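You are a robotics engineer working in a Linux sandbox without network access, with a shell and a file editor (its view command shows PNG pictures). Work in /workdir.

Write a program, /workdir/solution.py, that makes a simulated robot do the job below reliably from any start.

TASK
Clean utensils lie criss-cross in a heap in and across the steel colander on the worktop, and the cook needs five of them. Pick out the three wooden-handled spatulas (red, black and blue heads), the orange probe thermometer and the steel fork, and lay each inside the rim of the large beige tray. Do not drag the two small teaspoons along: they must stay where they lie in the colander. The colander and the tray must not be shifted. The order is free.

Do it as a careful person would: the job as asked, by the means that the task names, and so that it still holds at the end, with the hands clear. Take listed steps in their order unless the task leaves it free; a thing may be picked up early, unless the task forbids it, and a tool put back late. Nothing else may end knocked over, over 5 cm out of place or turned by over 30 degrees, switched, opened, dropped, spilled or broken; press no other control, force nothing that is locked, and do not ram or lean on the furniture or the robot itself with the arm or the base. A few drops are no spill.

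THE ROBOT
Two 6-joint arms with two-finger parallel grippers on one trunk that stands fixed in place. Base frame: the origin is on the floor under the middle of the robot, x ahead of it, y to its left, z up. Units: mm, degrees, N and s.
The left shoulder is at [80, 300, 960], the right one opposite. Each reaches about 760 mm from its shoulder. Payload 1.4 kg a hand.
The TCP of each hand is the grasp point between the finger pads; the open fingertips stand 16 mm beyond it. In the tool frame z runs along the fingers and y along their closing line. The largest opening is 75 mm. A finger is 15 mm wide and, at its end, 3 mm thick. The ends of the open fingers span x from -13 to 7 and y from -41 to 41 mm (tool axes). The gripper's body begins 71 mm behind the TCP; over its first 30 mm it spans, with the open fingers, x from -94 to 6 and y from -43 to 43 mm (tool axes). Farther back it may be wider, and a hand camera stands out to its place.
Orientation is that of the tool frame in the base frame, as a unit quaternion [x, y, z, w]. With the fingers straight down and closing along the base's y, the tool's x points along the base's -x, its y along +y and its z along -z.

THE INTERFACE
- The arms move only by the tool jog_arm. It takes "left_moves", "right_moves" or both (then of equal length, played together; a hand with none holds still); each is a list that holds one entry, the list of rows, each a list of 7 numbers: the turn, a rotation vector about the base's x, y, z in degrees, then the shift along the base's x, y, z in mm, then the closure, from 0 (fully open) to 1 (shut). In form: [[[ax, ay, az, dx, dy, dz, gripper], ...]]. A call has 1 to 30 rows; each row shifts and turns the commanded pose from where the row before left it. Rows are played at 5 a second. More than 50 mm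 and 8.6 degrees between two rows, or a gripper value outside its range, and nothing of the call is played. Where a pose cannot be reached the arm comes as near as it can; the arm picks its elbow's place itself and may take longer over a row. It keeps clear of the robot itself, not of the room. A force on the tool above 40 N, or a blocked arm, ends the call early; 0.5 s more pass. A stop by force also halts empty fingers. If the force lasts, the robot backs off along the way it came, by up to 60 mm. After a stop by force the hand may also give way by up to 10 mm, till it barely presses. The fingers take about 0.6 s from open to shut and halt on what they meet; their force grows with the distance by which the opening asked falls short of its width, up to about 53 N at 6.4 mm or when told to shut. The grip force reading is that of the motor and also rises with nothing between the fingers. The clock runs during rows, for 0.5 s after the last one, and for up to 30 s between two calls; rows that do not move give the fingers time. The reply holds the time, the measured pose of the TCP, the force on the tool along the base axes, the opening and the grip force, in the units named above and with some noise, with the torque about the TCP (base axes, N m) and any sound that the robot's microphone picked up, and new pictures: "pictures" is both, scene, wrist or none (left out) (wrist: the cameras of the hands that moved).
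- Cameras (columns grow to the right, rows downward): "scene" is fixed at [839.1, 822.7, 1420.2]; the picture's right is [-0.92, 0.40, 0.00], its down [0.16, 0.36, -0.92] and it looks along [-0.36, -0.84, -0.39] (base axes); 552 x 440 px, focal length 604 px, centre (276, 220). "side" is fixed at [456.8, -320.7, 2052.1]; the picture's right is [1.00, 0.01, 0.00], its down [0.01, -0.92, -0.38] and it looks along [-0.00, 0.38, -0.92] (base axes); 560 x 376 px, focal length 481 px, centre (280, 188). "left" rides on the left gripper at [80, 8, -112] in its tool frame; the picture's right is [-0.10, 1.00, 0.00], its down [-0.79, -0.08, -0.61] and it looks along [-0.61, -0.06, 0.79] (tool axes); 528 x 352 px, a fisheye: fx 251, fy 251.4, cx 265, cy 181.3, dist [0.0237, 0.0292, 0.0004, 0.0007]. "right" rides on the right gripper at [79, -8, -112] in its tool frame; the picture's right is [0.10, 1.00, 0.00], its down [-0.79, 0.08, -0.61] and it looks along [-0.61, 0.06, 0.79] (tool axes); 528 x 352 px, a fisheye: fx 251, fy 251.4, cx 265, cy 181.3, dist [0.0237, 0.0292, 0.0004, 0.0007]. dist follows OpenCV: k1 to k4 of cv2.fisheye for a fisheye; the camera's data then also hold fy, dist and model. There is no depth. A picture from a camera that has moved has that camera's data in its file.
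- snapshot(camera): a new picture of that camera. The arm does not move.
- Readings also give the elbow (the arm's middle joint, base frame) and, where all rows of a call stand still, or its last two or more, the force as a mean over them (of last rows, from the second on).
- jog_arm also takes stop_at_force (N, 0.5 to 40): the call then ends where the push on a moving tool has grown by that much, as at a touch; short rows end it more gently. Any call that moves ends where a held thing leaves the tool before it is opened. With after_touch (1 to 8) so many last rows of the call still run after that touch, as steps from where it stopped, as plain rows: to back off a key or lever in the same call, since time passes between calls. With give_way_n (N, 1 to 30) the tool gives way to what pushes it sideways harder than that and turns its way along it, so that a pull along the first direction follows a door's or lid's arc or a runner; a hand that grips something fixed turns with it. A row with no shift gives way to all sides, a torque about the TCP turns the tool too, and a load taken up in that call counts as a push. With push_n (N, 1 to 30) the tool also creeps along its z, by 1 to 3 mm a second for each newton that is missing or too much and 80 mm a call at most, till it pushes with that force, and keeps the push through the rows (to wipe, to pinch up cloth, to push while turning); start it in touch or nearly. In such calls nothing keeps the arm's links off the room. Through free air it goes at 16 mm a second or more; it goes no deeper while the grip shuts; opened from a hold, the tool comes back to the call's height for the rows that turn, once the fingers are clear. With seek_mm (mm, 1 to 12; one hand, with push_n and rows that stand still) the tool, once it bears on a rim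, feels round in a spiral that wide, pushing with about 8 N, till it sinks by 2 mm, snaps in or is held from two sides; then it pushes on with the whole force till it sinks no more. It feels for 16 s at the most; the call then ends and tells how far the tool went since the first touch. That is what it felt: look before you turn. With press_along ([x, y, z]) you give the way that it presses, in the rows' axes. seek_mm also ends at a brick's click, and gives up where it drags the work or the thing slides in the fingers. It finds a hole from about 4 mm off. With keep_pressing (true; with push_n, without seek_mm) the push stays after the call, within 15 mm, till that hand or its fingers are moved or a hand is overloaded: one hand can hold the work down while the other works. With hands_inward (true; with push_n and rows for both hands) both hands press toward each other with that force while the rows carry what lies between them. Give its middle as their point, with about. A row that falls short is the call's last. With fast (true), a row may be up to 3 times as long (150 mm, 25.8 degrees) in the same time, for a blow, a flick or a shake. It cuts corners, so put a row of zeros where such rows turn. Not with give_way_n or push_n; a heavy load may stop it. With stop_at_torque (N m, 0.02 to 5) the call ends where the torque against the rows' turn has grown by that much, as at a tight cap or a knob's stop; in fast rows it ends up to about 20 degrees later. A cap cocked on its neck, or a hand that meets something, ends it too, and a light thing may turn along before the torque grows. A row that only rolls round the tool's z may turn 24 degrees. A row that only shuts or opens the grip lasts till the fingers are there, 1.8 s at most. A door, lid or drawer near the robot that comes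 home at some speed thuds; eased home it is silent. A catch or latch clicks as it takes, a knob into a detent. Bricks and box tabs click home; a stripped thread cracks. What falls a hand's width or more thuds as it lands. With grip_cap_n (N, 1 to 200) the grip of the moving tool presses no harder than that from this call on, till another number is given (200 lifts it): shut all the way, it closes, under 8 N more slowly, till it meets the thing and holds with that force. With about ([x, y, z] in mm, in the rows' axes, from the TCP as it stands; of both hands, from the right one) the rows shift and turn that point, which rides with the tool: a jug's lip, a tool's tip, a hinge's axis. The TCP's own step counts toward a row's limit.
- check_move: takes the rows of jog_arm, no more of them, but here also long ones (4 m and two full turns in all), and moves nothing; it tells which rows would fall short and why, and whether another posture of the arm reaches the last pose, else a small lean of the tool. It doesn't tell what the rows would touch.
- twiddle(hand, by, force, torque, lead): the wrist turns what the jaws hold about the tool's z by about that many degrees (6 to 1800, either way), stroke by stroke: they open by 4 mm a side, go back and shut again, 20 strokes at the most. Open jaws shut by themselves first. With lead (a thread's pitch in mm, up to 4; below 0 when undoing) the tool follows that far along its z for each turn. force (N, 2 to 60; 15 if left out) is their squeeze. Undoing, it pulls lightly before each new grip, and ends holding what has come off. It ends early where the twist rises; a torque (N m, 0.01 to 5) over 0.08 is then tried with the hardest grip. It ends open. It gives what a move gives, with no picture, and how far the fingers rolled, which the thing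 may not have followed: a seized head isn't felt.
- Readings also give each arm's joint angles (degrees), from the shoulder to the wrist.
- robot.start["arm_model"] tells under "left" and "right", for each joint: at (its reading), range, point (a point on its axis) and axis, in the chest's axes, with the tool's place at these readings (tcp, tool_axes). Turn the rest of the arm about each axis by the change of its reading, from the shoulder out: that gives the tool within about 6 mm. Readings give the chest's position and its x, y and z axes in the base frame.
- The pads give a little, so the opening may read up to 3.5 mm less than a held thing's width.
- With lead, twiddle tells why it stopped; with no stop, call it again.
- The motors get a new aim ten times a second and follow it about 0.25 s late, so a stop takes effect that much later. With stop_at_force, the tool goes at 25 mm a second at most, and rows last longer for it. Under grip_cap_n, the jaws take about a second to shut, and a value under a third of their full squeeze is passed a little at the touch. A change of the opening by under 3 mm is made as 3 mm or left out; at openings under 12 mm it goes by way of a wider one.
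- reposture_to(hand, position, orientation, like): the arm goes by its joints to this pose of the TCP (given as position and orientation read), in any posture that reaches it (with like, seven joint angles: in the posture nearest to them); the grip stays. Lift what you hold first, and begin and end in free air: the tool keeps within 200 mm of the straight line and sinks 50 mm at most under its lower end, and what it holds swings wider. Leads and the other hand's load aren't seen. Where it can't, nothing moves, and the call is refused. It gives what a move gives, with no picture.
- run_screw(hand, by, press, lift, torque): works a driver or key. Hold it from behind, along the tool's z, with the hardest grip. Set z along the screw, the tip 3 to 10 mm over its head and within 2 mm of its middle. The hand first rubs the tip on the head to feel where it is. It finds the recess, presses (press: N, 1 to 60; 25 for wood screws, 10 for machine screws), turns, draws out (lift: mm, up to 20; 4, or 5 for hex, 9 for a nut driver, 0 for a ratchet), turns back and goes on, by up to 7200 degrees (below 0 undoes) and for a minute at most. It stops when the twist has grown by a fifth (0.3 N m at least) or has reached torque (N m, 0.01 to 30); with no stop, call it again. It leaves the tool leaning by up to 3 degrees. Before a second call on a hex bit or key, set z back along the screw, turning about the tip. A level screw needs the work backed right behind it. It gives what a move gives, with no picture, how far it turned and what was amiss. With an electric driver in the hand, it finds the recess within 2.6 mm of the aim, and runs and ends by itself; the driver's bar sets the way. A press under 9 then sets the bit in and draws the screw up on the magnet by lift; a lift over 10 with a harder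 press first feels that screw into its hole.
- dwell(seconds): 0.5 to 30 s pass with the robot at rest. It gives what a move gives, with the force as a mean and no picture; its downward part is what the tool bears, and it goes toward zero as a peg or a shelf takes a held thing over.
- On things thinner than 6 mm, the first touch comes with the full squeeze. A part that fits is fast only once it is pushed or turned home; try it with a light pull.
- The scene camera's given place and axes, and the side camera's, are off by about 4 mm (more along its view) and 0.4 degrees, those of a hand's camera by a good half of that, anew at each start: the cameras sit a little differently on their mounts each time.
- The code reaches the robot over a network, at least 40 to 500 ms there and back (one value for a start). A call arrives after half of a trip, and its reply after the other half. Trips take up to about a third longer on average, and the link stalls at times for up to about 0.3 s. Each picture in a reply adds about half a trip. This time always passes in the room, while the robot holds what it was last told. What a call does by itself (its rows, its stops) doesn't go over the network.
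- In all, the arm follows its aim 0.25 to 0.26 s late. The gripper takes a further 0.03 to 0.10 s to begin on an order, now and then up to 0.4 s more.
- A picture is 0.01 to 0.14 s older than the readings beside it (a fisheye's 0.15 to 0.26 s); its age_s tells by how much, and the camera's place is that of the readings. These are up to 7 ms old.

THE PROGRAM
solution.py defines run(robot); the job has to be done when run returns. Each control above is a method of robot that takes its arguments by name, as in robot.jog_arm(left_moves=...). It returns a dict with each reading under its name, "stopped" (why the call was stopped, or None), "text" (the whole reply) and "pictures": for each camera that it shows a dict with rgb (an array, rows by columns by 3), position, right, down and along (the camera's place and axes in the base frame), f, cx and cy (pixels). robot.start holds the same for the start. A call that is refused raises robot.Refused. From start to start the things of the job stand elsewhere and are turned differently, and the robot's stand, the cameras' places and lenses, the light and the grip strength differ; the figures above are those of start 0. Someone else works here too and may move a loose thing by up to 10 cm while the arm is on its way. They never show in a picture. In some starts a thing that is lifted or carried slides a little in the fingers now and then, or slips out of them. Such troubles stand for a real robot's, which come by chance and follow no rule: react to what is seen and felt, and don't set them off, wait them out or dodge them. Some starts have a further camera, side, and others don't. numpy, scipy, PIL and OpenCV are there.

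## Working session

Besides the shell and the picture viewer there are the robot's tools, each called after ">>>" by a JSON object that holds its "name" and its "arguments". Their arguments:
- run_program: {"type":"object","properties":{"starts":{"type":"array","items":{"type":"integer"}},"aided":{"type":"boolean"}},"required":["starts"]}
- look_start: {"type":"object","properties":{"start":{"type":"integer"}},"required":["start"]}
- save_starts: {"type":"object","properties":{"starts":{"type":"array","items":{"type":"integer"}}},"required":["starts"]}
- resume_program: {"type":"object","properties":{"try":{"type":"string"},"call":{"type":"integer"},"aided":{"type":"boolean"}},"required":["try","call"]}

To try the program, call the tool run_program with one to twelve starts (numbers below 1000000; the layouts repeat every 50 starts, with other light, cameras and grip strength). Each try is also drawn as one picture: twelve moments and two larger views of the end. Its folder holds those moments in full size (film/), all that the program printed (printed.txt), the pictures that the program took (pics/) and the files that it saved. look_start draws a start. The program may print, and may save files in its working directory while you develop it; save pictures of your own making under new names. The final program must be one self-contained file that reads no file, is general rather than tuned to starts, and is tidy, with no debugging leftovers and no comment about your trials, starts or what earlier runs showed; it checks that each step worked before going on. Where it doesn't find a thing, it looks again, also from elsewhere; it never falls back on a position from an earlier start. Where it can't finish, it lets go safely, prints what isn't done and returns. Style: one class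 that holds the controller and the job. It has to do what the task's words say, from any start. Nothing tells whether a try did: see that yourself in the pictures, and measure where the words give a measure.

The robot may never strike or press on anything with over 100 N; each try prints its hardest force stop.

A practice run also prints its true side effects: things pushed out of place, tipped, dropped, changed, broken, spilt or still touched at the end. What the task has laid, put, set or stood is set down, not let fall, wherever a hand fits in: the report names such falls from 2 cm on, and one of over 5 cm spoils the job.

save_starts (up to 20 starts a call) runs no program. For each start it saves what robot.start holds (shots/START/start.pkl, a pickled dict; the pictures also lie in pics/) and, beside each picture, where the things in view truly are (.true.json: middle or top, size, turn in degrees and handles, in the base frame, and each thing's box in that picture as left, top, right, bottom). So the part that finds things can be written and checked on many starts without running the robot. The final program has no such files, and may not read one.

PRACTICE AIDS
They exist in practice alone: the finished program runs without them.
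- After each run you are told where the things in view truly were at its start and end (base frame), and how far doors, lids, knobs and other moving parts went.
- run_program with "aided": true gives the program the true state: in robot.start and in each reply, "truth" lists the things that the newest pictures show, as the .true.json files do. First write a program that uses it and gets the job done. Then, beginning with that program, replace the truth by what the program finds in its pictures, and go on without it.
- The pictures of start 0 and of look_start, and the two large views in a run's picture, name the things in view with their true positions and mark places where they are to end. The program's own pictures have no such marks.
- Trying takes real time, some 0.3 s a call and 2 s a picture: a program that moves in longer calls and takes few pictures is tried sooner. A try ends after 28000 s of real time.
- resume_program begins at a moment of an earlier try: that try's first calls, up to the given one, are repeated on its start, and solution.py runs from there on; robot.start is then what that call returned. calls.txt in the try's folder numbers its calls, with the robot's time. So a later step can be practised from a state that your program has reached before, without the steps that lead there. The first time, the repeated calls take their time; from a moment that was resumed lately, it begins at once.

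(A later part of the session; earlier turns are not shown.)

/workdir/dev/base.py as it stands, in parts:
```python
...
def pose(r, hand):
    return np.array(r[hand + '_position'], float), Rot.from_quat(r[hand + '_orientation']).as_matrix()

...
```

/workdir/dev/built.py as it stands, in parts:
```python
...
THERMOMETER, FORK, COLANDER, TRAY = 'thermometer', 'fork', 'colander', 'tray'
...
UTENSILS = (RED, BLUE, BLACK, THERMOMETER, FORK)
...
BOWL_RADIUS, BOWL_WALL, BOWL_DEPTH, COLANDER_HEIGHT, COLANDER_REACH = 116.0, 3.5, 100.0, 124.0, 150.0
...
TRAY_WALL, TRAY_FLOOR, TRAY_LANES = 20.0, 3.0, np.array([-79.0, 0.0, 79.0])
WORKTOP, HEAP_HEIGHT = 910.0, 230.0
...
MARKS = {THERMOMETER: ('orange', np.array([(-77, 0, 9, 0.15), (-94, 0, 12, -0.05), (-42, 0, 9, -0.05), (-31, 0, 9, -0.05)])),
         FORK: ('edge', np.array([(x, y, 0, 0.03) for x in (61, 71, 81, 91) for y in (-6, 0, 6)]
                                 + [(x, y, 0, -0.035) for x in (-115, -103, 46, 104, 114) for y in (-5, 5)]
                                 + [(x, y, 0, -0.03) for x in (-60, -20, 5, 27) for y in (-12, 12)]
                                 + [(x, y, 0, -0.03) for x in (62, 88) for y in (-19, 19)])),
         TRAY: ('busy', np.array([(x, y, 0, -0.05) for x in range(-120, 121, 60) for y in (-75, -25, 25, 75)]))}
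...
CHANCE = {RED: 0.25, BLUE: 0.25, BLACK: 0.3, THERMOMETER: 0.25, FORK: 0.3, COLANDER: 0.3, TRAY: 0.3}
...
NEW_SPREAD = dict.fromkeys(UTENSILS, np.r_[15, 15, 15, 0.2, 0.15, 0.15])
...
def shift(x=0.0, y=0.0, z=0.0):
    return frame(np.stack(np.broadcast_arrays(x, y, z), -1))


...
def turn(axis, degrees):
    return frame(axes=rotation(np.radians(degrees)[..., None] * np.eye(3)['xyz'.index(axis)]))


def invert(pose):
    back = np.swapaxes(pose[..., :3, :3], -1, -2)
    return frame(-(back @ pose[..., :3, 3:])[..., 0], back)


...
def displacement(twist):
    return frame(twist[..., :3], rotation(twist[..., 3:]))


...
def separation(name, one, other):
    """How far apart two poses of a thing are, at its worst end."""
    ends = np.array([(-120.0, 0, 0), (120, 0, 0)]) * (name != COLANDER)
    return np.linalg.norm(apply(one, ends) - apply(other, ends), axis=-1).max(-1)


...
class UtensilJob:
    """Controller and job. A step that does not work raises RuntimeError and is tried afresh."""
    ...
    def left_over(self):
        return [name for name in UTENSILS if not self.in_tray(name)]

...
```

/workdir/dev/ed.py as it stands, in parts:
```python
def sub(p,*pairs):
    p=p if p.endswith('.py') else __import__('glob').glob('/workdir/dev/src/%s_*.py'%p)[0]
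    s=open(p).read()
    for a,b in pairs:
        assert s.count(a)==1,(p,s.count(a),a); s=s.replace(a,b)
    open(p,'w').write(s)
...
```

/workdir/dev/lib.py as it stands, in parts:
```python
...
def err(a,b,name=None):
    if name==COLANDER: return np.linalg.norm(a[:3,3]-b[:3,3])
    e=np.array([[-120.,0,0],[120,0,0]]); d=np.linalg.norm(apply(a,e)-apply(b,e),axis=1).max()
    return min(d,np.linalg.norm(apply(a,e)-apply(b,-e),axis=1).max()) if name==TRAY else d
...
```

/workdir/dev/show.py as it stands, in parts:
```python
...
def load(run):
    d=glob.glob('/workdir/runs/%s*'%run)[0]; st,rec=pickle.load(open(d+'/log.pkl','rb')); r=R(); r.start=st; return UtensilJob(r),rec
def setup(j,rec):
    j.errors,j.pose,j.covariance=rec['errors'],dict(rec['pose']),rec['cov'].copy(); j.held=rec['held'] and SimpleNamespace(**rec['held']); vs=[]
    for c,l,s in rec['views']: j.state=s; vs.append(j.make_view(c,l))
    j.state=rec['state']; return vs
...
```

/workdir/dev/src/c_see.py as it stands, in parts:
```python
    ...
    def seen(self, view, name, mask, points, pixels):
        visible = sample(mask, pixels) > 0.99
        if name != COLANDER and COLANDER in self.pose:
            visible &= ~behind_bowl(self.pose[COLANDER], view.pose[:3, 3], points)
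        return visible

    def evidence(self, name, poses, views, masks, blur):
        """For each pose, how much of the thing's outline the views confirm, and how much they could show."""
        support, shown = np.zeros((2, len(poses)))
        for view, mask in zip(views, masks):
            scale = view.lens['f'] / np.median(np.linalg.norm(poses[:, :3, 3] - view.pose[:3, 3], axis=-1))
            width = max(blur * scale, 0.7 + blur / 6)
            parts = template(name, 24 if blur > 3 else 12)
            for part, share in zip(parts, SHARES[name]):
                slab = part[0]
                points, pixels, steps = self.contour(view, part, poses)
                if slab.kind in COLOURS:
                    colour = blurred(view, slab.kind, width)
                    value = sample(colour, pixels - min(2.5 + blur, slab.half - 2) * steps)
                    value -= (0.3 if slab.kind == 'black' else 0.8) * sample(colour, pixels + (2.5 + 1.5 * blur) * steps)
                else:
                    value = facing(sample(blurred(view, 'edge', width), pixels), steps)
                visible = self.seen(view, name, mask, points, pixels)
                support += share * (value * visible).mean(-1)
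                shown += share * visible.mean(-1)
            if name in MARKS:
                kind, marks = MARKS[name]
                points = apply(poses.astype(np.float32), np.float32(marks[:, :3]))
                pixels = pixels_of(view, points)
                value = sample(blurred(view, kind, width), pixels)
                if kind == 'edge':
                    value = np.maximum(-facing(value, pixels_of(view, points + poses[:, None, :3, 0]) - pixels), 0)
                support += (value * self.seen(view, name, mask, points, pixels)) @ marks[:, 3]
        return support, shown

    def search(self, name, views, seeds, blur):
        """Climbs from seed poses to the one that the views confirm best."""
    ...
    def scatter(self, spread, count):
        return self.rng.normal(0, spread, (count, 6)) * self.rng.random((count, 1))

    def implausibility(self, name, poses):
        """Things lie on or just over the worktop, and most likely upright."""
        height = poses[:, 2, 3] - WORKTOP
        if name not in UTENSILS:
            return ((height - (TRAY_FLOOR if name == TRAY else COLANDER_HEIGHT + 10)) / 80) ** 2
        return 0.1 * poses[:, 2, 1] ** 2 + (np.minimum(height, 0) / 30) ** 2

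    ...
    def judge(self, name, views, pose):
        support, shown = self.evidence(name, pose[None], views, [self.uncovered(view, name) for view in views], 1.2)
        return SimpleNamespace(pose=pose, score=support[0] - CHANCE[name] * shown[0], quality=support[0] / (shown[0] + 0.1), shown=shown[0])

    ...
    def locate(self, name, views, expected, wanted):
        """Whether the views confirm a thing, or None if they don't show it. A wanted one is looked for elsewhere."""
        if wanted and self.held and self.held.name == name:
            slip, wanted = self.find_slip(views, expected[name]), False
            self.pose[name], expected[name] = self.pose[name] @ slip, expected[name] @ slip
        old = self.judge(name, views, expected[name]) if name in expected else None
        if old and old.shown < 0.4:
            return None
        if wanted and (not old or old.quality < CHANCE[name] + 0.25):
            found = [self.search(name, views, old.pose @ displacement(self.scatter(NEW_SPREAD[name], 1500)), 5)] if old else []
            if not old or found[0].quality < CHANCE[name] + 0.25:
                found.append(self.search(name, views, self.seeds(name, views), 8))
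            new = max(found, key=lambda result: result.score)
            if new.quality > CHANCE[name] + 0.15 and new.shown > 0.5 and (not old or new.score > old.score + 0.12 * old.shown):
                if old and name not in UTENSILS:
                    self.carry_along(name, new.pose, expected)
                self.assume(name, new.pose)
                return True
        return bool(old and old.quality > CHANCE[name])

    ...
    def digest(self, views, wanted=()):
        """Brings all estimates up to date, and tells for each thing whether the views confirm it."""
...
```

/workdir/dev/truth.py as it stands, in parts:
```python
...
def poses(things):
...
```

```bash
cd /workdir/dev; cat src/f_job.py; cat devtail.py; cat mk.py; cat show.py
```

```text
    # The job.

    def park(self, hand):
        self.travel(hand, PARKED)

    def view_from(self, hand, target, reach, before=()):
        self.park(OTHER[hand])
        self.travel(hand, self.vantage(hand, target, reach, before))
        if self.closure[hand] and not self.holds(hand):
            self.set_gap(hand, FULL_GAP)
        return self.look([hand])

    def nearest_hand(self, point):
        return min(SIDE, key=lambda hand: np.linalg.norm(point - ARM_ROOT[hand]))

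    def raise_arms(self):
        """Draws both hands straight up from where they start, tipping the fingers outward, and parks them."""
        for hand in SIDE:
            start, way = self.tool(hand), np.linspace(0, 1, 6)[1:]
            poses = shift(z=way * (WORKTOP + HEAP_HEIGHT - start[2, 3])) @ start @ turn('y', -45 * way)
            self.follow(hand, np.vstack([self.solve(hand, poses)[0], PARKED]), 26)
        return True

    def survey(self):
        """Calibrates both arms on the heap, and finds the colander and what else shows from there."""
        views, heap = self.look(self.fixed), None
        saved = self.errors, self.covariance
        for x, y in ((560, 120), (560, -120), (480, 380), (480, -380), (680, 0)):
            spot = np.array([x, y, WORKTOP + 100]) if heap is None else heap
            for hand in SIDE:
                self.pose = {}
                views += self.view_from(hand, spot, 380, views[len(self.fixed):])
                self.errors, self.covariance = saved[0], saved[1].copy()
                places = self.register(views)
                spot = heap = np.mean(list(places.values()), 0) if len(places) > 1 else heap
                spot = np.array([x, -y, WORKTOP + 100]) if heap is None else heap
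            if heap is not None and len(views) >= len(self.fixed) + 4:
                self.digest(views, [RED, BLUE, BLACK, COLANDER, TRAY])
                if COLANDER in self.pose:
                    return True
        self.errors, self.covariance, self.pose = *saved, {}
        raise RuntimeError('the colander was not found')

    def find_tray(self):
        """Looks for the tray where it was last seen, else on both sides of the colander."""
        spots = [self.pose[TRAY][:3, 3]] if TRAY in self.pose else []
        spots += [np.array([520, np.clip(self.pose[COLANDER][1, 3] + y, -500, 500), WORKTOP]) for y in (-350, 350, -550, 550)]
        if not any(self.inspect(spot, 1, [TRAY], 340)[TRAY] for spot in spots):
            raise RuntimeError('the tray was not found')
        return True

    def inspect(self, spot, count, wanted, reach=300):
        hand, views, self.spot = self.nearest_hand(spot), [], spot
        for _ in range(count):
            views += self.view_from(hand, spot, reach, views)
        return self.digest(views + self.look(self.fixed), wanted)

    def in_tray(self, name):
        if name not in self.pose or TRAY not in self.pose:
            return False
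        spheres = moved(invert(self.pose[TRAY]) @ self.pose[name], utensil_spheres(name))
        return (beyond_outline(SHAPES[TRAY][0], spheres) + spheres[:, 3]).max() < -6 and spheres[:, 2].max() < 45

    def burden(self, name):
        """How many utensils lie over this one."""
        rising = moved(shift(z=np.arange(8, 100, 4)) @ self.pose[name], utensil_spheres(name))
        return sum((distance(other, apply(invert(self.pose[other]), rising[..., :3])) < 0).any()
                   for other in UTENSILS if other != name and other in self.pose)

    def take(self, name, plan):
        """Closes a hand on a utensil, with two looks on the way in. The fork is too thin to show from there."""
        hand, planned = plan.hand, self.pose[name]
        self.set_gap(hand, opening(plan.width))
        self.travel(hand, self.solve(hand, self.eased(hand, backed_off(planned @ plan.entry, APPROACH)))[0])
        for ways in ((APPROACH,), (32, 21)):
            for way in ways:
                self.glide(hand, backed_off(self.pose[name] @ plan.entry, way))
            seen = self.digest(self.look([hand] + self.fixed))
            lost = not self.held and seen[COLANDER if name == FORK else name] is False
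            if lost or separation(name, self.pose[name], planned) > 15:
                raise RuntimeError('the %s is not where it was' % name)
        self.settle(hand, [backed_off(self.pose[name] @ plan.entry, way) for way in (12, 5, 0)], np.geomspace(1.5, 5, 10))
        self.set_gap(hand, 0)
        if self.gap(hand) < EMPTY_GAP:
            raise RuntimeError('the fingers missed the %s' % name)
        self.held = SimpleNamespace(hand=hand, name=name, hold=plan.hold, width=plan.width)

    def pick(self, name):
        plan = self.plan_pick(name)
        if plan is None:
            raise RuntimeError('no grasp reaches the %s' % name)
        self.park(OTHER[plan.hand])
        self.take(name, plan)
        self.glide(plan.hand, shift(z=LIFT) @ self.tool(plan.hand), pace=5)
        self.loosen([other for other in UTENSILS if other in self.pose and not self.in_tray(other)], 4)
        self.check_hold()

    def check_hold(self):
        """Finds out how the utensil sits in the fingers. A narrow gap means that it has rolled onto its edge."""
        held, gap = self.held, self.gap(self.held.hand)
        if gap < EMPTY_GAP:
            raise RuntimeError('the %s has slipped out' % held.name)
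        if gap < min(2 * SHAPES[held.name][0].z1 + 3, 0.6 * held.width):
            held.hold = turn('x', np.copysign(90, roll_of(held.hold)) - roll_of(held.hold)) @ held.hold
        held.width = gap + 1
        return self.digest(self.look([held.hand] + self.fixed), [held.name, TRAY])

    def let_go(self, hand, width):
        self.set_gap(hand, release_gap(width))
        self.glide(hand, backed_off(self.tool(hand), APPROACH))

    def hand_over(self, plan):
        giver = self.held
        self.park(plan.hand)
        self.travel(giver.hand, plan.meeting)
        self.check_hold()
        self.take(giver.name, plan)
        self.let_go(giver.hand, giver.width + 9)
        self.park(giver.hand)
        self.check_hold()

    def lay(self, place):
        """Lowers the held utensil till its lower end meets the floor, swings it down about that end, and lets go."""
        held = self.held
        tips = apply(invert(held.hold @ pivoted(np.linspace(0, place.pivot, 2 + abs(place.pivot) // 8))), place.tip[None])[:, 0]
        poses = place.pose @ frame(tips[-1] - tips)
        self.settle(held.hand, shift(z=(22, 13)) @ poses[0], (6, 8, 10, 14))
        if place.pivot:
            self.glide(held.hand, shift(z=8) @ poses[0])
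            self.set_gap(held.hand, 0, LIGHT)
            self.follow(held.hand, self.solve(held.hand, shift(z=9) @ poses)[0], 8)
            held.hold = held.hold @ pivoted(place.pivot)
        self.settle(held.hand, shift(z=(6, 1.5)) @ place.pose, (5, 6, 8, 10, 14))
        self.held = None
        self.assume(held.name, place.slot @ shift(z=-SHAPES[held.name][0].z0), np.r_[6, 4, 2, 0.05, 0.02, 0.04])
        self.let_go(held.hand, held.width)

    def deliver(self):
        """Brings the held utensil over the tray, by way of the other hand if that is better, and lays it down."""
        swaps, looked = 0, False
        for _ in range(8):
            held = self.held
            place = self.placement(held.hand, held.name, held.width, held.hold[None], np.zeros(1))
            if swaps < 2 and (place is None or place.cost > HANDOVER_COST + 3):
                swap = self.plan_handover(held.hand, held.name, held.hold, held.width)
                if swap and (place is None or swap.cost < place.cost - 2 * looked):
                    self.hand_over(swap)
                    swaps, looked = swaps + 1, False
                    continue
            if place is None:
                continue
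            hover = self.solve(held.hand, place.hover)[0]
            near = looked and np.abs((hover - self.joints(held.hand)) * JOINT_WEIGHTS).max() < 20
            self.park(OTHER[held.hand])
            self.travel(held.hand, hover)
            if near:
                return self.lay(place)
            looked = self.check_hold()[TRAY] is not False
            if not looked:
                self.find_tray()
        self.set_aside()

    def set_aside(self):
        """Puts the held utensil down as well as it goes, so that it can be taken anew."""
        held = self.held
        self.travel(held.hand, self.refuge())
        self.held = None
        self.assume(held.name, self.tool(held.hand) @ invert(held.hold))
        self.let_go(held.hand, held.width)

    def choose(self):
        """The utensil to go for next: a spatula that is unaccounted for, else one that nothing lies on."""
        def rank(name):
            hidden = 0.5 if name in (THERMOMETER, FORK) else -1
            return (self.burden(name) if name in self.pose else hidden) + self.failures[name] // 3, UTENSILS.index(name)
        return min(self.left_over(), key=rank)

    def find(self, name):
        """Takes a fresh look at a utensil: where it was last known, else in and round the colander and the tray."""
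        colander, tray = self.pose[COLANDER][:3, 3] - [0, 0, 40], self.pose[TRAY][:3, 3]
        spots = [colander, tray, (colander + tray) / 2] + [colander + offset for offset in ((0, 200, -80), (-180, 0, -80), (180, 0, -80))]
        if name in self.pose and np.linalg.norm(self.pose[name][:3, 3] - colander) > BOWL_RADIUS:
            spots.insert(0, self.pose[name][:3, 3])
        count = {THERMOMETER: 2, FORK: 3}.get(name, 1 if name in self.pose and not self.failures[name] else 2)
        for spot in spots:
            if name == THERMOMETER:
                self.pose.pop(name, None)
            wanted = set(UTENSILS[:4] + (name, COLANDER, TRAY))
            if self.inspect(spot, count, wanted, 230 if name == FORK else 280)[name]:
                return
            count = max(count, 2)
        self.pose.pop(name, None)
        raise RuntimeError('the %s was not found' % name)

    def recover(self):
        """Gets the hands clear after a step that did not work, keeping hold of what they still carry."""
        if self.held and self.gap(self.held.hand) < EMPTY_GAP:
            below = self.tool(self.held.hand) @ invert(self.held.hold)
            below[2, 3] = WORKTOP + 20
            self.assume(self.held.name, below)
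            self.held = None
        for hand in SIDE:
            if self.holds(hand):
                self.set_gap(hand, 0)
                continue
            if self.closure[hand] == 1:
                self.set_gap(hand, opening(self.gap(hand)))
            if self.room(hand, self.joints(hand)) < MARGIN - 5:
                self.glide(hand, backed_off(self.tool(hand), APPROACH / 1.5))

    def left_over(self):
        return [name for name in UTENSILS if not self.in_tray(name)]

    def step(self):
        """Moves one more utensil, or looks over the tray once all seem to be there. Tells whether they are."""
        if not self.held:
            if not self.left_over():
                seen = self.inspect(self.pose[TRAY][:3, 3], 2, SHAPES)
                for name in UTENSILS:
                    if seen[name] is False:
                        self.find(name)
                return not self.left_over()
            self.target = self.choose()
            self.find(self.target)
            if self.in_tray(self.target) or self.choose() != self.target:
                return False
            self.pick(self.target)
        self.deliver()
        if not self.inspect(self.pose[TRAY][:3, 3], 1, [self.target, TRAY])[self.target]:
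            self.find(self.target)
        return False

    def withdraw(self):
        """Lets go of what is still held and parks both arms."""
        if self.held:
            self.set_aside()
        for hand in SIDE:
            self.park(hand)
        return True

    def persist(self, action, attempts):
        """Repeats an action till it reports success, getting the hands clear after each setback."""
        clear = True
        for _ in range(attempts):
            try:
                if not clear:
                    clear = True
                    self.recover()
                if action():
                    return True
            except (RuntimeError, self.robot.Refused) as setback:
                print('Setback:', setback)
                clear = False
                if self.target:
                    self.failures[self.target] += 1
        return False

    def work(self):
        if all(self.persist(action, 3) for action in (self.raise_arms, self.survey, self.find_tray)):
            self.persist(self.step, ATTEMPTS)
        self.persist(self.withdraw, 4)
        print('Not on the tray: ' + ', '.join(self.left_over()) if self.left_over() else 'All five utensils lie on the tray.')


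import pickle, time, traceback
_N={'silicone spatula':RED,'turner':BLACK,'dough scraper':BLUE,'probe thermometer':THERMOMETER,'fork':FORK,'colander':COLANDER,'serving tray':TRAY}
np.set_printoptions(precision=1,suppress=True,linewidth=220)
def _hd(h):
    z=h[:3,2]; return 'u%.0f lean%.0f roll%.0f skew%.0f off%s'%(h[0,3]+PAD_DEPTH*z[0],np.degrees(np.arcsin(z[0])),np.degrees(np.arcsin(h[2,1])),np.degrees(np.arcsin(h[0,1])),(h[:3,3]+PAD_DEPTH*z)[1:])
class Dev(UtensilJob):
    def __init__(s,robot):
        s.f=open('log.txt','w'); s.rec=[]; s.moves=[]; s.t0=time.time(); s.truth={}; s.ncall=0
        outer=s
        class R:
            start=robot.start
            def __getattr__(r,k):
                if k=='Refused': return robot.Refused
                def call(**a):
                    x=getattr(robot,k)(**a); outer.ncall+=1
                    for t in x.get('truth') or []: outer.truth[_N.get(t['name'],t['name'])]=t
                    return x
                return call
        super().__init__(R())
    def L(s,*a): print('[%d %.0f]'%(s.ncall,time.time()-s.t0),*a,file=s.f,flush=True)
    def jog(s,hand,steps,**o):
        try: super().jog(hand,steps,**o)
        finally:
            t=s.state['text']; F=np.array(s.state[hand+'_contact_force'])
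            if s.state['stopped'] or 'short' in t or 'sound' in t or np.linalg.norm(F)>17: s.L('  JOG',hand,s.state['stopped'],F,[l for l in t.split('\n') if not l.startswith(('left_','right_','chest','time'))][:4])
    def persist(s,action,n):
        def spy():
            try: return action()
            except Exception as t: s.L('TROUBLE',s.target,str(t)[:150]); raise
        return super().persist(spy,n)
    def set_aside(s): s.L('SET ASIDE'); super().set_aside()
    def follow(s,hand,corners,pace):
        q=s.joints(hand)
        try: super().follow(hand,corners,pace)
        finally: s.moves.append((s.ncall,hand,q,np.array(corners)[-1],s.joints(hand),pace,s.state['stopped'],'short' in s.state['text'],bool(s.held)))
    def set_gap(s,hand,gap,*a):
        super().set_gap(hand,gap,*a); s.L('  gap',hand,gap,'->',s.gap(hand),s.state[hand+'_gripper_force'])
    def settle(s,hand,pose,*a,**k):
        n=s.ncall
        try: super().settle(hand,pose,*a,**k)
        finally: m=twist_between(s.tool(hand),s.eased(hand,pose[-1])); s.L('  settle',s.ncall-n,m[:3],np.degrees(m[3:]),'F',s.state[hand+'_contact_force'])
    def find_slip(s,v,e):
        c=super().find_slip(v,e); t=twist_between(np.eye(4),c); s.txt+=' pre'+s.terr()+(' SLIP%s'%np.r_[t[:3],np.degrees(t[3:])].round() if np.abs(t*[1,1,1,30,60,60]).max()>4 else ''); return c
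    def locate(s,name,views,expected,wanted):
        old=s.judge(name,views,expected[name]) if name in expected else None; before=s.pose.get(name)
        r=super().locate(name,views,expected,wanted); now=s.pose.get(name)
        s.txt+=' %s%s%s%s'%(name[:3],'%.2f/%.1f'%(old.quality,old.shown) if old else '','' if now is before or s.held and s.held.name==name else ('LOST' if now is None else '>NEW%.2f(%s)'%(s.judge(name,views,now).quality,'' if before is None else round(separation(name,now,before)))),'' if r else ('?' if r is None else '!!'))
        return r
    def digest(s,views,wanted=()):
        s.txt=''; rec=dict(call=s.ncall,views=[(v.camera,v.lens,v.state) for v in views],wanted=list(wanted),errors=s.errors,pose=dict(s.pose),cov=s.covariance.copy(),held=s.held and dict(vars(s.held)),state=s.nopic(),truth=dict(s.truth))
        r=super().digest(views,wanted); rec.update(post=dict(errors=s.errors,pose=dict(s.pose),covariance=s.covariance.copy(),held=s.held and SimpleNamespace(**vars(s.held)),closure=dict(s.closure),lead=dict(s.lead),target=s.target,failures=dict(s.failures),spot=s.spot),after=dict(s.pose),poses=[v.pose for v in views]); s.rec.append(rec)
        s.L('D%d'%(len(s.rec)-1),''.join(v.camera[0] for v in views),s.txt,s.terr(),'| '+_hd(s.held.hold) if s.held else '')
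        return r
    def terr(s):
        n=s.target; t=s.truth.get(n)
        if not t or n not in s.pose or COLANDER not in s.truth or s.in_tray(n): return ''
        P=s.pose[n]; off=s.pose[COLANDER][:3,3]-[0,0,62]-s.truth[COLANDER]['centre']; d=P[:3,:3].T@(P[:3,3]-off-t['centre'])
        return '{%.0f %.0f %.0f y%.0f t%.0f/%.0f}'%(*d,(np.degrees(np.arctan2(P[1,0],P[0,0]))-t['yaw']+180)%360-180,np.degrees(np.arccos(P[2,2])),t['tilt'])
    def nopic(s): return {k:v for k,v in s.state.items() if k not in('pictures','text','truth')}
    def make_view(s,c,p):
        v=super().make_view(c,p); v.state=s.nopic(); return v
    def take(s,name,plan):
        s.L('TAKE',name,plan.hand,'w',plan.width,'cost %.1f'%plan.cost,_hd(plan.entry),np.round(np.hstack(plan.dbg) if isinstance(plan.dbg,tuple) else plan.dbg)); super().take(name,plan)
    def lay(s,p):
        sl=invert(s.pose[TRAY])@p.slot; s.L('LAY cost %.1f piv %d'%(p.cost,p.pivot),np.array(p.dbg),sl[:3,3],'%.0f'%np.degrees(np.arctan2(sl[1,0],sl[0,0]))); super().lay(p)
def run(robot):
    if RESUME:
        import base64
        S=pickle.loads(base64.b64decode(RESUME)); robot.start['pictures']=S.pop('pictures'); st=dict(robot.start); robot.start.update(S.pop('state'))
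    j=Dev(robot)
    try:
        if RESUME:
            vars(j).update(S); j.state=robot.dwell(seconds=.5); j.raise_arms=lambda:True; experiment(j)
        else: j.work()
        if EXTRA:
            keep=j.pose.pop(FORK,None); j.inspect(j.pose[COLANDER][:3,3]-[0,0,40],3,[FORK],230)
            if keep is not None: j.pose[FORK]=keep
    except Exception: j.L(traceback.format_exc()); print(traceback.format_exc()[-80:])
    j.L('END',{n:(p[:3,3].round(),j.in_tray(n) if n in UTENSILS else '') for n,p in j.pose.items()})
    pickle.dump((robot.start,j.rec),open('log.pkl','wb')); pickle.dump(j.moves,open('moves.pkl','wb'))
# mk.py [run digest exp.py]
from lib import *
import base64
R=''; X='def experiment(j): j.work()\n'
if len(sys.argv)>1:
    st,recs=pickle.load(open(glob.glob('/workdir/runs/%s*/log.pkl'%sys.argv[1])[0],'rb')); k=int(sys.argv[2]); r=recs[k]
    S=r.get('post') or dict(errors=recs[k+1]['errors'],pose=r['after'],covariance=r['cov'],held=r['held'] and SimpleNamespace(**r['held']))
    if 'post' not in r and r['held']: S.update(closure={h:float(h==r['held']['hand']) for h in SIDE},target=r['held']['name'])
    S['pictures']={c:{k:v for k,v in p.items() if k!='rgb'} for c,p in st['pictures'].items()}; S['state']={k:v for k,v in st.items() if 'joint' in k}
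    R=base64.b64encode(pickle.dumps(S)).decode(); print('resume at call',r['call'])
    if len(sys.argv)>3: X=open(sys.argv[3]).read()
open('/workdir/solution.py','w').write(SRC+'\nRESUME=%r\nEXTRA=False\n'%R+X+open('/workdir/dev/devtail.py').read())
# show.py run d0 d1 ... : overlays (after) for the views of those digests
from lib import *
class R: pass
def load(run):
    d=glob.glob('/workdir/runs/%s*'%run)[0]; st,rec=pickle.load(open(d+'/log.pkl','rb')); r=R(); r.start=st; return UtensilJob(r),rec
def setup(j,rec):
    j.errors,j.pose,j.covariance=rec['errors'],dict(rec['pose']),rec['cov'].copy(); j.held=rec['held'] and SimpleNamespace(**rec['held']); vs=[]
    for c,l,s in rec['views']: j.state=s; vs.append(j.make_view(c,l))
    j.state=rec['state']; return vs
if __name__=='__main__':
    j,recs=load(sys.argv[1]); ims=[]
    for a in sys.argv[2:]:
        pre=a.startswith('p'); a=a.lstrip('p'); k,_,w=a.partition(':'); rec=recs[int(k)]; vs=setup(j,rec)
        for i,(v,P) in enumerate(zip(vs,rec['poses'])):
            if w and str(i) not in w: continue
            if not pre: v.pose=P
            im=draw(j,v,1.2,rec['pose'] if pre else rec['after']); cv2.putText(im,'%s%s %s'%('p'*pre,k,v.camera),(5,20),0,.6,(0,255,255),2); ims.append(im)
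    cv2.imwrite('v.png',tile(ims,min(len(ims),2 if len(ims)<5 else 3)))
```

```bash
cd /workdir/dev; cat ed.py; cat > e1.py <<'EOF'
from ed import *
sub('c',("""            if name in MARKS:
""","""            if name in MARKS and (name != TRAY or len(self.left_over()) == len(UTENSILS)):
"""),
("""        \"\"\"Things lie on or just over the worktop, and most likely upright.\"\"\"
        height = poses[:, 2, 3] - WORKTOP
        if name not in UTENSILS:
            return ((height - (TRAY_FLOOR if name == TRAY else COLANDER_HEIGHT + 10)) / 80) ** 2
""","""        \"\"\"Things lie on or just over the worktop, most likely upright, and no container is moved far.\"\"\"
        height = poses[:, 2, 3] - WORKTOP
        if name not in UTENSILS:
            far = name in self.pose and separation(name, poses @ shift(), self.pose[name]) > 0
            return ((height - (TRAY_FLOOR if name == TRAY else COLANDER_HEIGHT + 10)) / 80) ** 2 + 0.4 * far
""".replace("separation(name, poses @ shift(), self.pose[name]) > 0","np.linalg.norm((poses - self.pose[name])[:, :3, 3], axis=-1) > 130")))
EOF
python e1.py
cat > tmv.py <<'EOF'
# offline: does digest recover when a thing (with contents) has moved?  tmv.py what run..
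from show import *
rng=np.random.default_rng(1)
what={'t':TRAY,'c':COLANDER}[sys.argv[1]]; p=float(sys.argv[2])
for run in sys.argv[3:]:
    j,recs=load(run)
    for k,rec in enumerate(recs):
        if k<2 or what not in rec['wanted'] or what not in rec['pose'] or rng.random()>p: continue
        vs=setup(j,rec); j.spot=rec['post']['spot']; a=rng.uniform(0,7); d=rng.uniform(12,100); P=j.pose[what]
        M=shift(d*np.cos(a),d*np.sin(a))@P@turn('z',rng.uniform(-15,15))@invert(P); names=[what]+[n for n in UTENSILS if n in j.pose and not(j.held and j.held.name==n) and np.linalg.norm((j.pose[n]-P)[:3,3])<150]
        for n in names: j.pose[n]=M@j.pose[n]
        t=time.time(); seen=j.digest(vs,rec['wanted'])
        print(run[4:],k,''.join(v.camera[0] for v in vs),'H' if j.held else '','%.0f'%d,' '.join('%s%.0f%s'%(n[:3],err(j.pose[n],rec['after'][n],n),{True:'',False:'!',None:'?'}[seen[n]]) for n in j.pose if n in rec['after'] and (n in names or err(j.pose[n],rec['after'][n],n)>3)),'%.0fs'%(time.time()-t),flush=True)
EOF
(OMP_NUM_THREADS=1 python tmv.py t .3 016_start73 016_start95 > o1.txt 2>&1 &  OMP_NUM_THREADS=1 python tmv.py t .3 016_start119 016_start114 > o2.txt 2>&1; wait); cat o1.txt o2.txt
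```

```text
def sub(p,*pairs):
    p=p if p.endswith('.py') else __import__('glob').glob('/workdir/dev/src/%s_*.py'%p)[0]
    s=open(p).read()
    for a,b in pairs:
        assert s.count(a)==1,(p,s.count(a),a); s=s.replace(a,b)
    open(p,'w').write(s)
def between(p,a,b,new):
    p=p if p.endswith('.py') else __import__('glob').glob('/workdir/dev/src/%s_*.py'%p)[0]
    s=open(p).read(); i=s.index(a); k=s.index(b,i) if b else len(s)
    open(p,'w').write(s[:i]+new+s[k:])
start73 6 rss H 39 tra1 1s
start73 12 lss H 59 red18! tra13 1s
start73 18 rss H 30 red1 bla1 tra1 1s
start73 20 llss  98 red2 blu0 bla2 tra1 4s
start73 27 rss H 97 red3 blu1 bla1 tra1 2s
start73 28 rss  80 red2 blu2 bla1 tra0 the1 2s
start73 32 lss H 52 red25! blu25! bla25! tra2 the23! 1s
start95 5 rss  57 tra2 1s
start95 9 rss H 72 tra1 2s
start95 10 rss H 29 tra1 1s
start95 17 rss  69 red1 bla1 tra2 1s
start95 21 rss H 68 red73! bla73! tra74 1s
start95 23 rss H 91 red0 bla0 tra1 2s
start95 25 llss  93 red3 blu1 bla2 tra3 3s
start95 30 rss  31 red2 blu2 bla2 tra3 the3 1s
start95 31 lllss  26 red1 blu1 bla1 tra2 the3 2s
start95 36 rss  13 red1 blu1 bla0 tra2 the3 for9 1s
start119 8 rss H 39 tra2 1s
start119 14 rss H 59 red1 tra1 2s
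start119 20 rss H 30 red1 bla1 tra2 1s
start119 24 lss H 98 red1 bla1 tra1 2s
start119 29 rss H 97 red1 bla1 tra1 2s
start119 30 rss  80 red1 blu1 bla1 tra0 2s
start119 34 rss H 52 red1 blu1 bla2 tra2 2s
start119 40 rrrss  57 red1 blu1 bla3 tra1 the1 6s
start119 44 rss H 72 red3 blu5 bla3 tra3 the3 for4! 2s
start119 47 lss H 29 red1 blu1 bla1 tra1 the1 1s
start119 54 rrss  69 red0 blu0 bla1 tra0 the0 for3 2s
start114 5 rss H 68 tra1 2s
start114 7 rss  91 red2 tra1 2s
start114 11 lss H 93 red0 tra1 the4 2s
start114 16 rss H 31 red1 tra1 1s
start114 17 rss  26 red2 bla3 tra1 0s
start114 22 rss H 13 red1 bla1 tra1 1s
start114 24 llss  45 red1 blu8 bla3 tra1 2s
start114 38 rss H 33 red1 blu4 bla1 tra1 the1 for10 1s
start114 39 rss  79 red85! blu85! bla84 tra87 the87! for64 1s
start114 40 rrss  49 red2 blu5 bla1 tra1 the9 for12 2s
```

```bash
cd /workdir/dev; cat > e1.py <<'EOF'
from ed import *
sub('c',("""        if wanted and (not old or old.quality < CHANCE[name] + 0.25):
            found = [self.search(name, views, old.pose @ displacement(self.scatter(NEW_SPREAD[name], 1500)), 5)] if old else []
            if not old or found[0].quality < CHANCE[name] + 0.25:
""","""        sure = CHANCE[name] + (0.25 if name in UTENSILS else 0.5)
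        if wanted and (not old or old.quality < sure):
            found = [self.search(name, views, old.pose @ displacement(self.scatter(NEW_SPREAD[name], 1500)), 5)] if old else []
            if not old or found[0].quality < sure:
"""))
sub('tmv.py',("for n in names: j.pose[n]=M@j.pose[n]\n","for n in names: j.pose[n]=M@j.pose[n]\n        q=[]; oj=j.judge; j.judge=lambda n,v,p,oj=UtensilJob.judge: (lambda r: (q.append('%.2f/%.1f'%(r.quality,r.shown)) if n==what else 0, r)[1])(oj(j,n,v,p))\n"),("'%.0fs'%(time.time()-t)","q,'true %.2f'%UtensilJob.judge(j,what,vs,rec['after'][what]).quality,'%.0fs'%(time.time()-t)"))
EOF
python e1.py
(OMP_NUM_THREADS=1 python tmv.py t .3 016_start73 016_start95 > o1.txt 2>&1 &  OMP_NUM_THREADS=1 python tmv.py t .3 016_start119 016_start114 > o2.txt 2>&1; wait); cat o1.txt o2.txt
```

```text
start73 6 rss H 39 tra1 ['-0.03/2.2'] true 0.74 2s
start73 12 lss H 59 red3 tra3 ['-0.00/1.5'] true 0.72 2s
start73 18 rss H 30 red1 bla1 tra1 ['0.41/1.9'] true 0.80 1s
start73 20 llss  98 red2 blu1 bla2 tra1 ['0.09/2.3'] true 0.82 4s
start73 27 rss H 97 red3 blu1 bla1 tra1 ['0.23/1.9'] true 0.82 2s
start73 28 rss  80 red2 blu2 bla1 tra0 the1 ['0.06/2.1'] true 0.85 2s
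start73 32 lss H 52 red2 blu1 bla6 tra1 the2 ['0.21/1.9'] true 0.82 2s
start95 5 rss  57 tra1 ['-0.13/1.9'] true 0.61 3s
start95 9 rss H 72 tra1 ['-0.28/1.5'] true 0.66 2s
start95 10 rss H 29 tra1 ['0.00/1.8'] true 0.65 2s
start95 17 rss  69 red1 bla1 tra2 ['0.27/1.8'] true 0.76 2s
start95 21 rss H 68 red1 bla0 tra0 ['0.40/1.3'] true 0.77 2s
start95 23 rss H 91 red0 bla0 tra1 ['0.17/1.8'] true 0.77 2s
start95 25 llss  93 red2 blu1 bla2 tra3 ['0.28/1.5'] true 0.78 3s
start95 30 rss  31 red2 blu2 bla2 tra3 the3 ['0.38/1.8'] true 0.75 2s
start95 31 lllss  26 red1 blu1 bla1 tra2 the3 ['0.47/2.0'] true 0.78 5s
start95 36 rss  13 red1 blu1 bla0 tra2 the2 for11 ['0.36/1.9'] true 0.77 2s
start119 8 rss H 39 tra3 ['0.10/1.9'] true 0.69 2s
start119 14 rss H 59 red1 tra1 ['0.13/2.1'] true 0.72 2s
start119 20 rss H 30 red1 bla1 tra2 ['0.33/2.1'] true 0.78 2s
start119 24 lss H 98 red1 bla1 tra1 ['0.10/2.4'] true 0.81 2s
start119 29 rss H 97 red1 bla1 tra1 ['0.01/2.4'] true 0.77 2s
start119 30 rss  80 red1 blu1 bla1 tra1 ['0.15/2.4'] true 0.81 2s
start119 34 rss H 52 red1 blu1 bla3 tra2 ['0.13/1.9'] true 0.76 2s
start119 40 rrrss  57 red1 blu0 bla1 tra1 the1 ['0.20/2.5'] true 0.78 8s
start119 44 rss H 72 red3 blu5 bla3 tra3 the4 for4! ['0.09/1.8'] true 0.80 2s
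start119 47 lss H 29 red1 blu1 bla1 tra2 the1 ['0.37/2.3'] true 0.81 2s
start119 54 rrss  69 red0 blu0 bla1 tra0 the0 for3 ['0.08/3.1'] true 0.84 3s
start114 5 rss H 68 tra1 ['-0.00/1.4'] true 0.67 2s
start114 7 rss  91 red2 tra1 ['0.06/1.9'] true 0.81 2s
start114 11 lss H 93 red0 tra1 the4 ['0.05/1.8'] true 0.82 2s
start114 16 rss H 31 red1 tra1 ['0.21/2.1'] true 0.76 2s
start114 17 rss  26 red2 bla3 tra1 ['0.31/1.8'] true 0.83 0s
start114 22 rss H 13 red1 bla1 tra1 ['0.47/1.8'] true 0.79 2s
start114 24 llss  45 red1 blu8 bla4 tra2 ['0.33/1.4'] true 0.83 2s
start114 38 rss H 33 red0 blu4 bla1 tra1 the2 for12 ['0.31/1.8'] true 0.80 2s
start114 39 rss  79 red1 blu6 bla7 tra1 the7 for10 ['0.28/1.7'] true 0.84 1s
start114 40 rrss  49 red1 blu5 bla1 tra1 the1 for11 ['0.18/2.4'] true 0.86 1s
```

```bash
cd /workdir/dev; (OMP_NUM_THREADS=1 python tmv.py c .6 016_start73 016_start95 016_start98 > o1.txt 2>&1 &  OMP_NUM_THREADS=1 python tmv.py c .6 016_start119 016_start114 016_start136 > o2.txt 2>&1; wait); cat o1.txt o2.txt
```

```text
start73 2 lss  25 red0 blu0 bla2 col1 the28 ['0.06/1.5'] true 0.70 4s
start73 8 lss  85 blu0 bla2 col0 the3 ['-0.04/1.8'] true 0.70 2s
start73 14 lss  78 blu1 col0 the1 ['-0.05/2.1'] true 0.72 1s
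start73 20 llss  39 col0 ['0.15/2.7'] true 0.77 2s
start73 23 llss  30 col0 ['0.21/3.0'] true 0.79 3s
start73 35 rrss  98 col1 ['-0.02/1.8'] true 0.73 2s
start95 6 lss  26 red1 blu1 bla1 col1 the54 ['0.20/1.4'] true 0.69 4s
start95 12 lss  67 blu1 bla2 col1 the45 ['0.03/1.9'] true 0.72 3s
start95 31 lllss  52 col0 ['0.12/3.3'] true 0.70 5s
start98 9 llss  86 blu0 bla1 col0 ['-0.03/2.2'] true 0.74 4s
start98 10 lss  25 blu1 bla1 col0 the1 ['0.20/1.6'] true 0.74 2s
start98 28 lllss  29 col0 ['0.17/3.2'] true 0.77 5s
start119 2 rss  25 red0 blu1 bla0 col0 the13 ['0.00/1.7'] true 0.64 4s
start119 5 rrss  85 red1 blu0 bla1 col1 the5 ['-0.04/1.8'] true 0.67 4s
start119 11 rss  78 blu1 bla5 col1 the2 ['-0.09/1.8'] true 0.64 2s
start119 17 rss  39 blu1 col2 the1 ['0.14/2.1'] true 0.64 3s
start119 31 rrss  30 col0 ['0.27/3.4'] true 0.68 2s
start119 40 rrrss  98 col1 for1 ['0.00/4.1'] true 0.67 4s
start114 2 lss  26 red0 blu0 bla0 col1 the68 ['0.19/1.4'] true 0.71 4s
start114 8 lss  67 blu0 bla1 col1 the41 ['0.00/1.8'] true 0.70 2s
start114 30 lllss  52 col1 ['0.16/3.3'] true 0.73 3s
start136 12 lss  86 blu1 bla0 col0 the43 ['-0.06/1.8'] true 0.71 2s
start136 18 lss  25 blu1 col1 the38 ['0.32/2.1'] true 0.73 1s
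start136 44 rrss  29 col0 ['0.28/2.0'] true 0.75 1s
```

```bash
cd /workdir/dev; python - <<'EOF'
from ed import *
sub('c',("(0.25 if name in UTENSILS else 0.5)","(0.25 if name in UTENSILS else 0.4)"))
EOF
python mk.py; cat brief.py
```

```text
import sys,re,glob
for a in sys.argv[1:]:
  for d in sorted(glob.glob('/workdir/runs/%s*'%a)):
    print('==',d.split('/')[-1]); last=None
    for l in open(d+'/log.txt'):
        l=l.rstrip()
        if 'settle' in l or ('gap' in l and ' 0 ->' not in l and 'TROUBLE' not in l): continue
        if re.match(r'\[\d+ \d+\] D',l):
            l=re.sub(r' (red|blu|bla|the|col|tra|for)(0\.[4-9]\d|1\.\d\d)/[\d.]+(?= |$)','',l); l=re.sub(r' \w\w\w-?[\d.]+/[\d.]+\?','',l)
            if not re.search(r'NEW|!!|/[\d.]+ ',l) and '|' not in l: continue
        l=re.sub(r'^\[(\d+) \d+\]',r'\1',l); l=re.sub(r' +',' ',l).replace(' spatula','')
        if 'END' in l: l='END '+' '.join(re.findall(r'True|False',l))
        print(l[:190])
```

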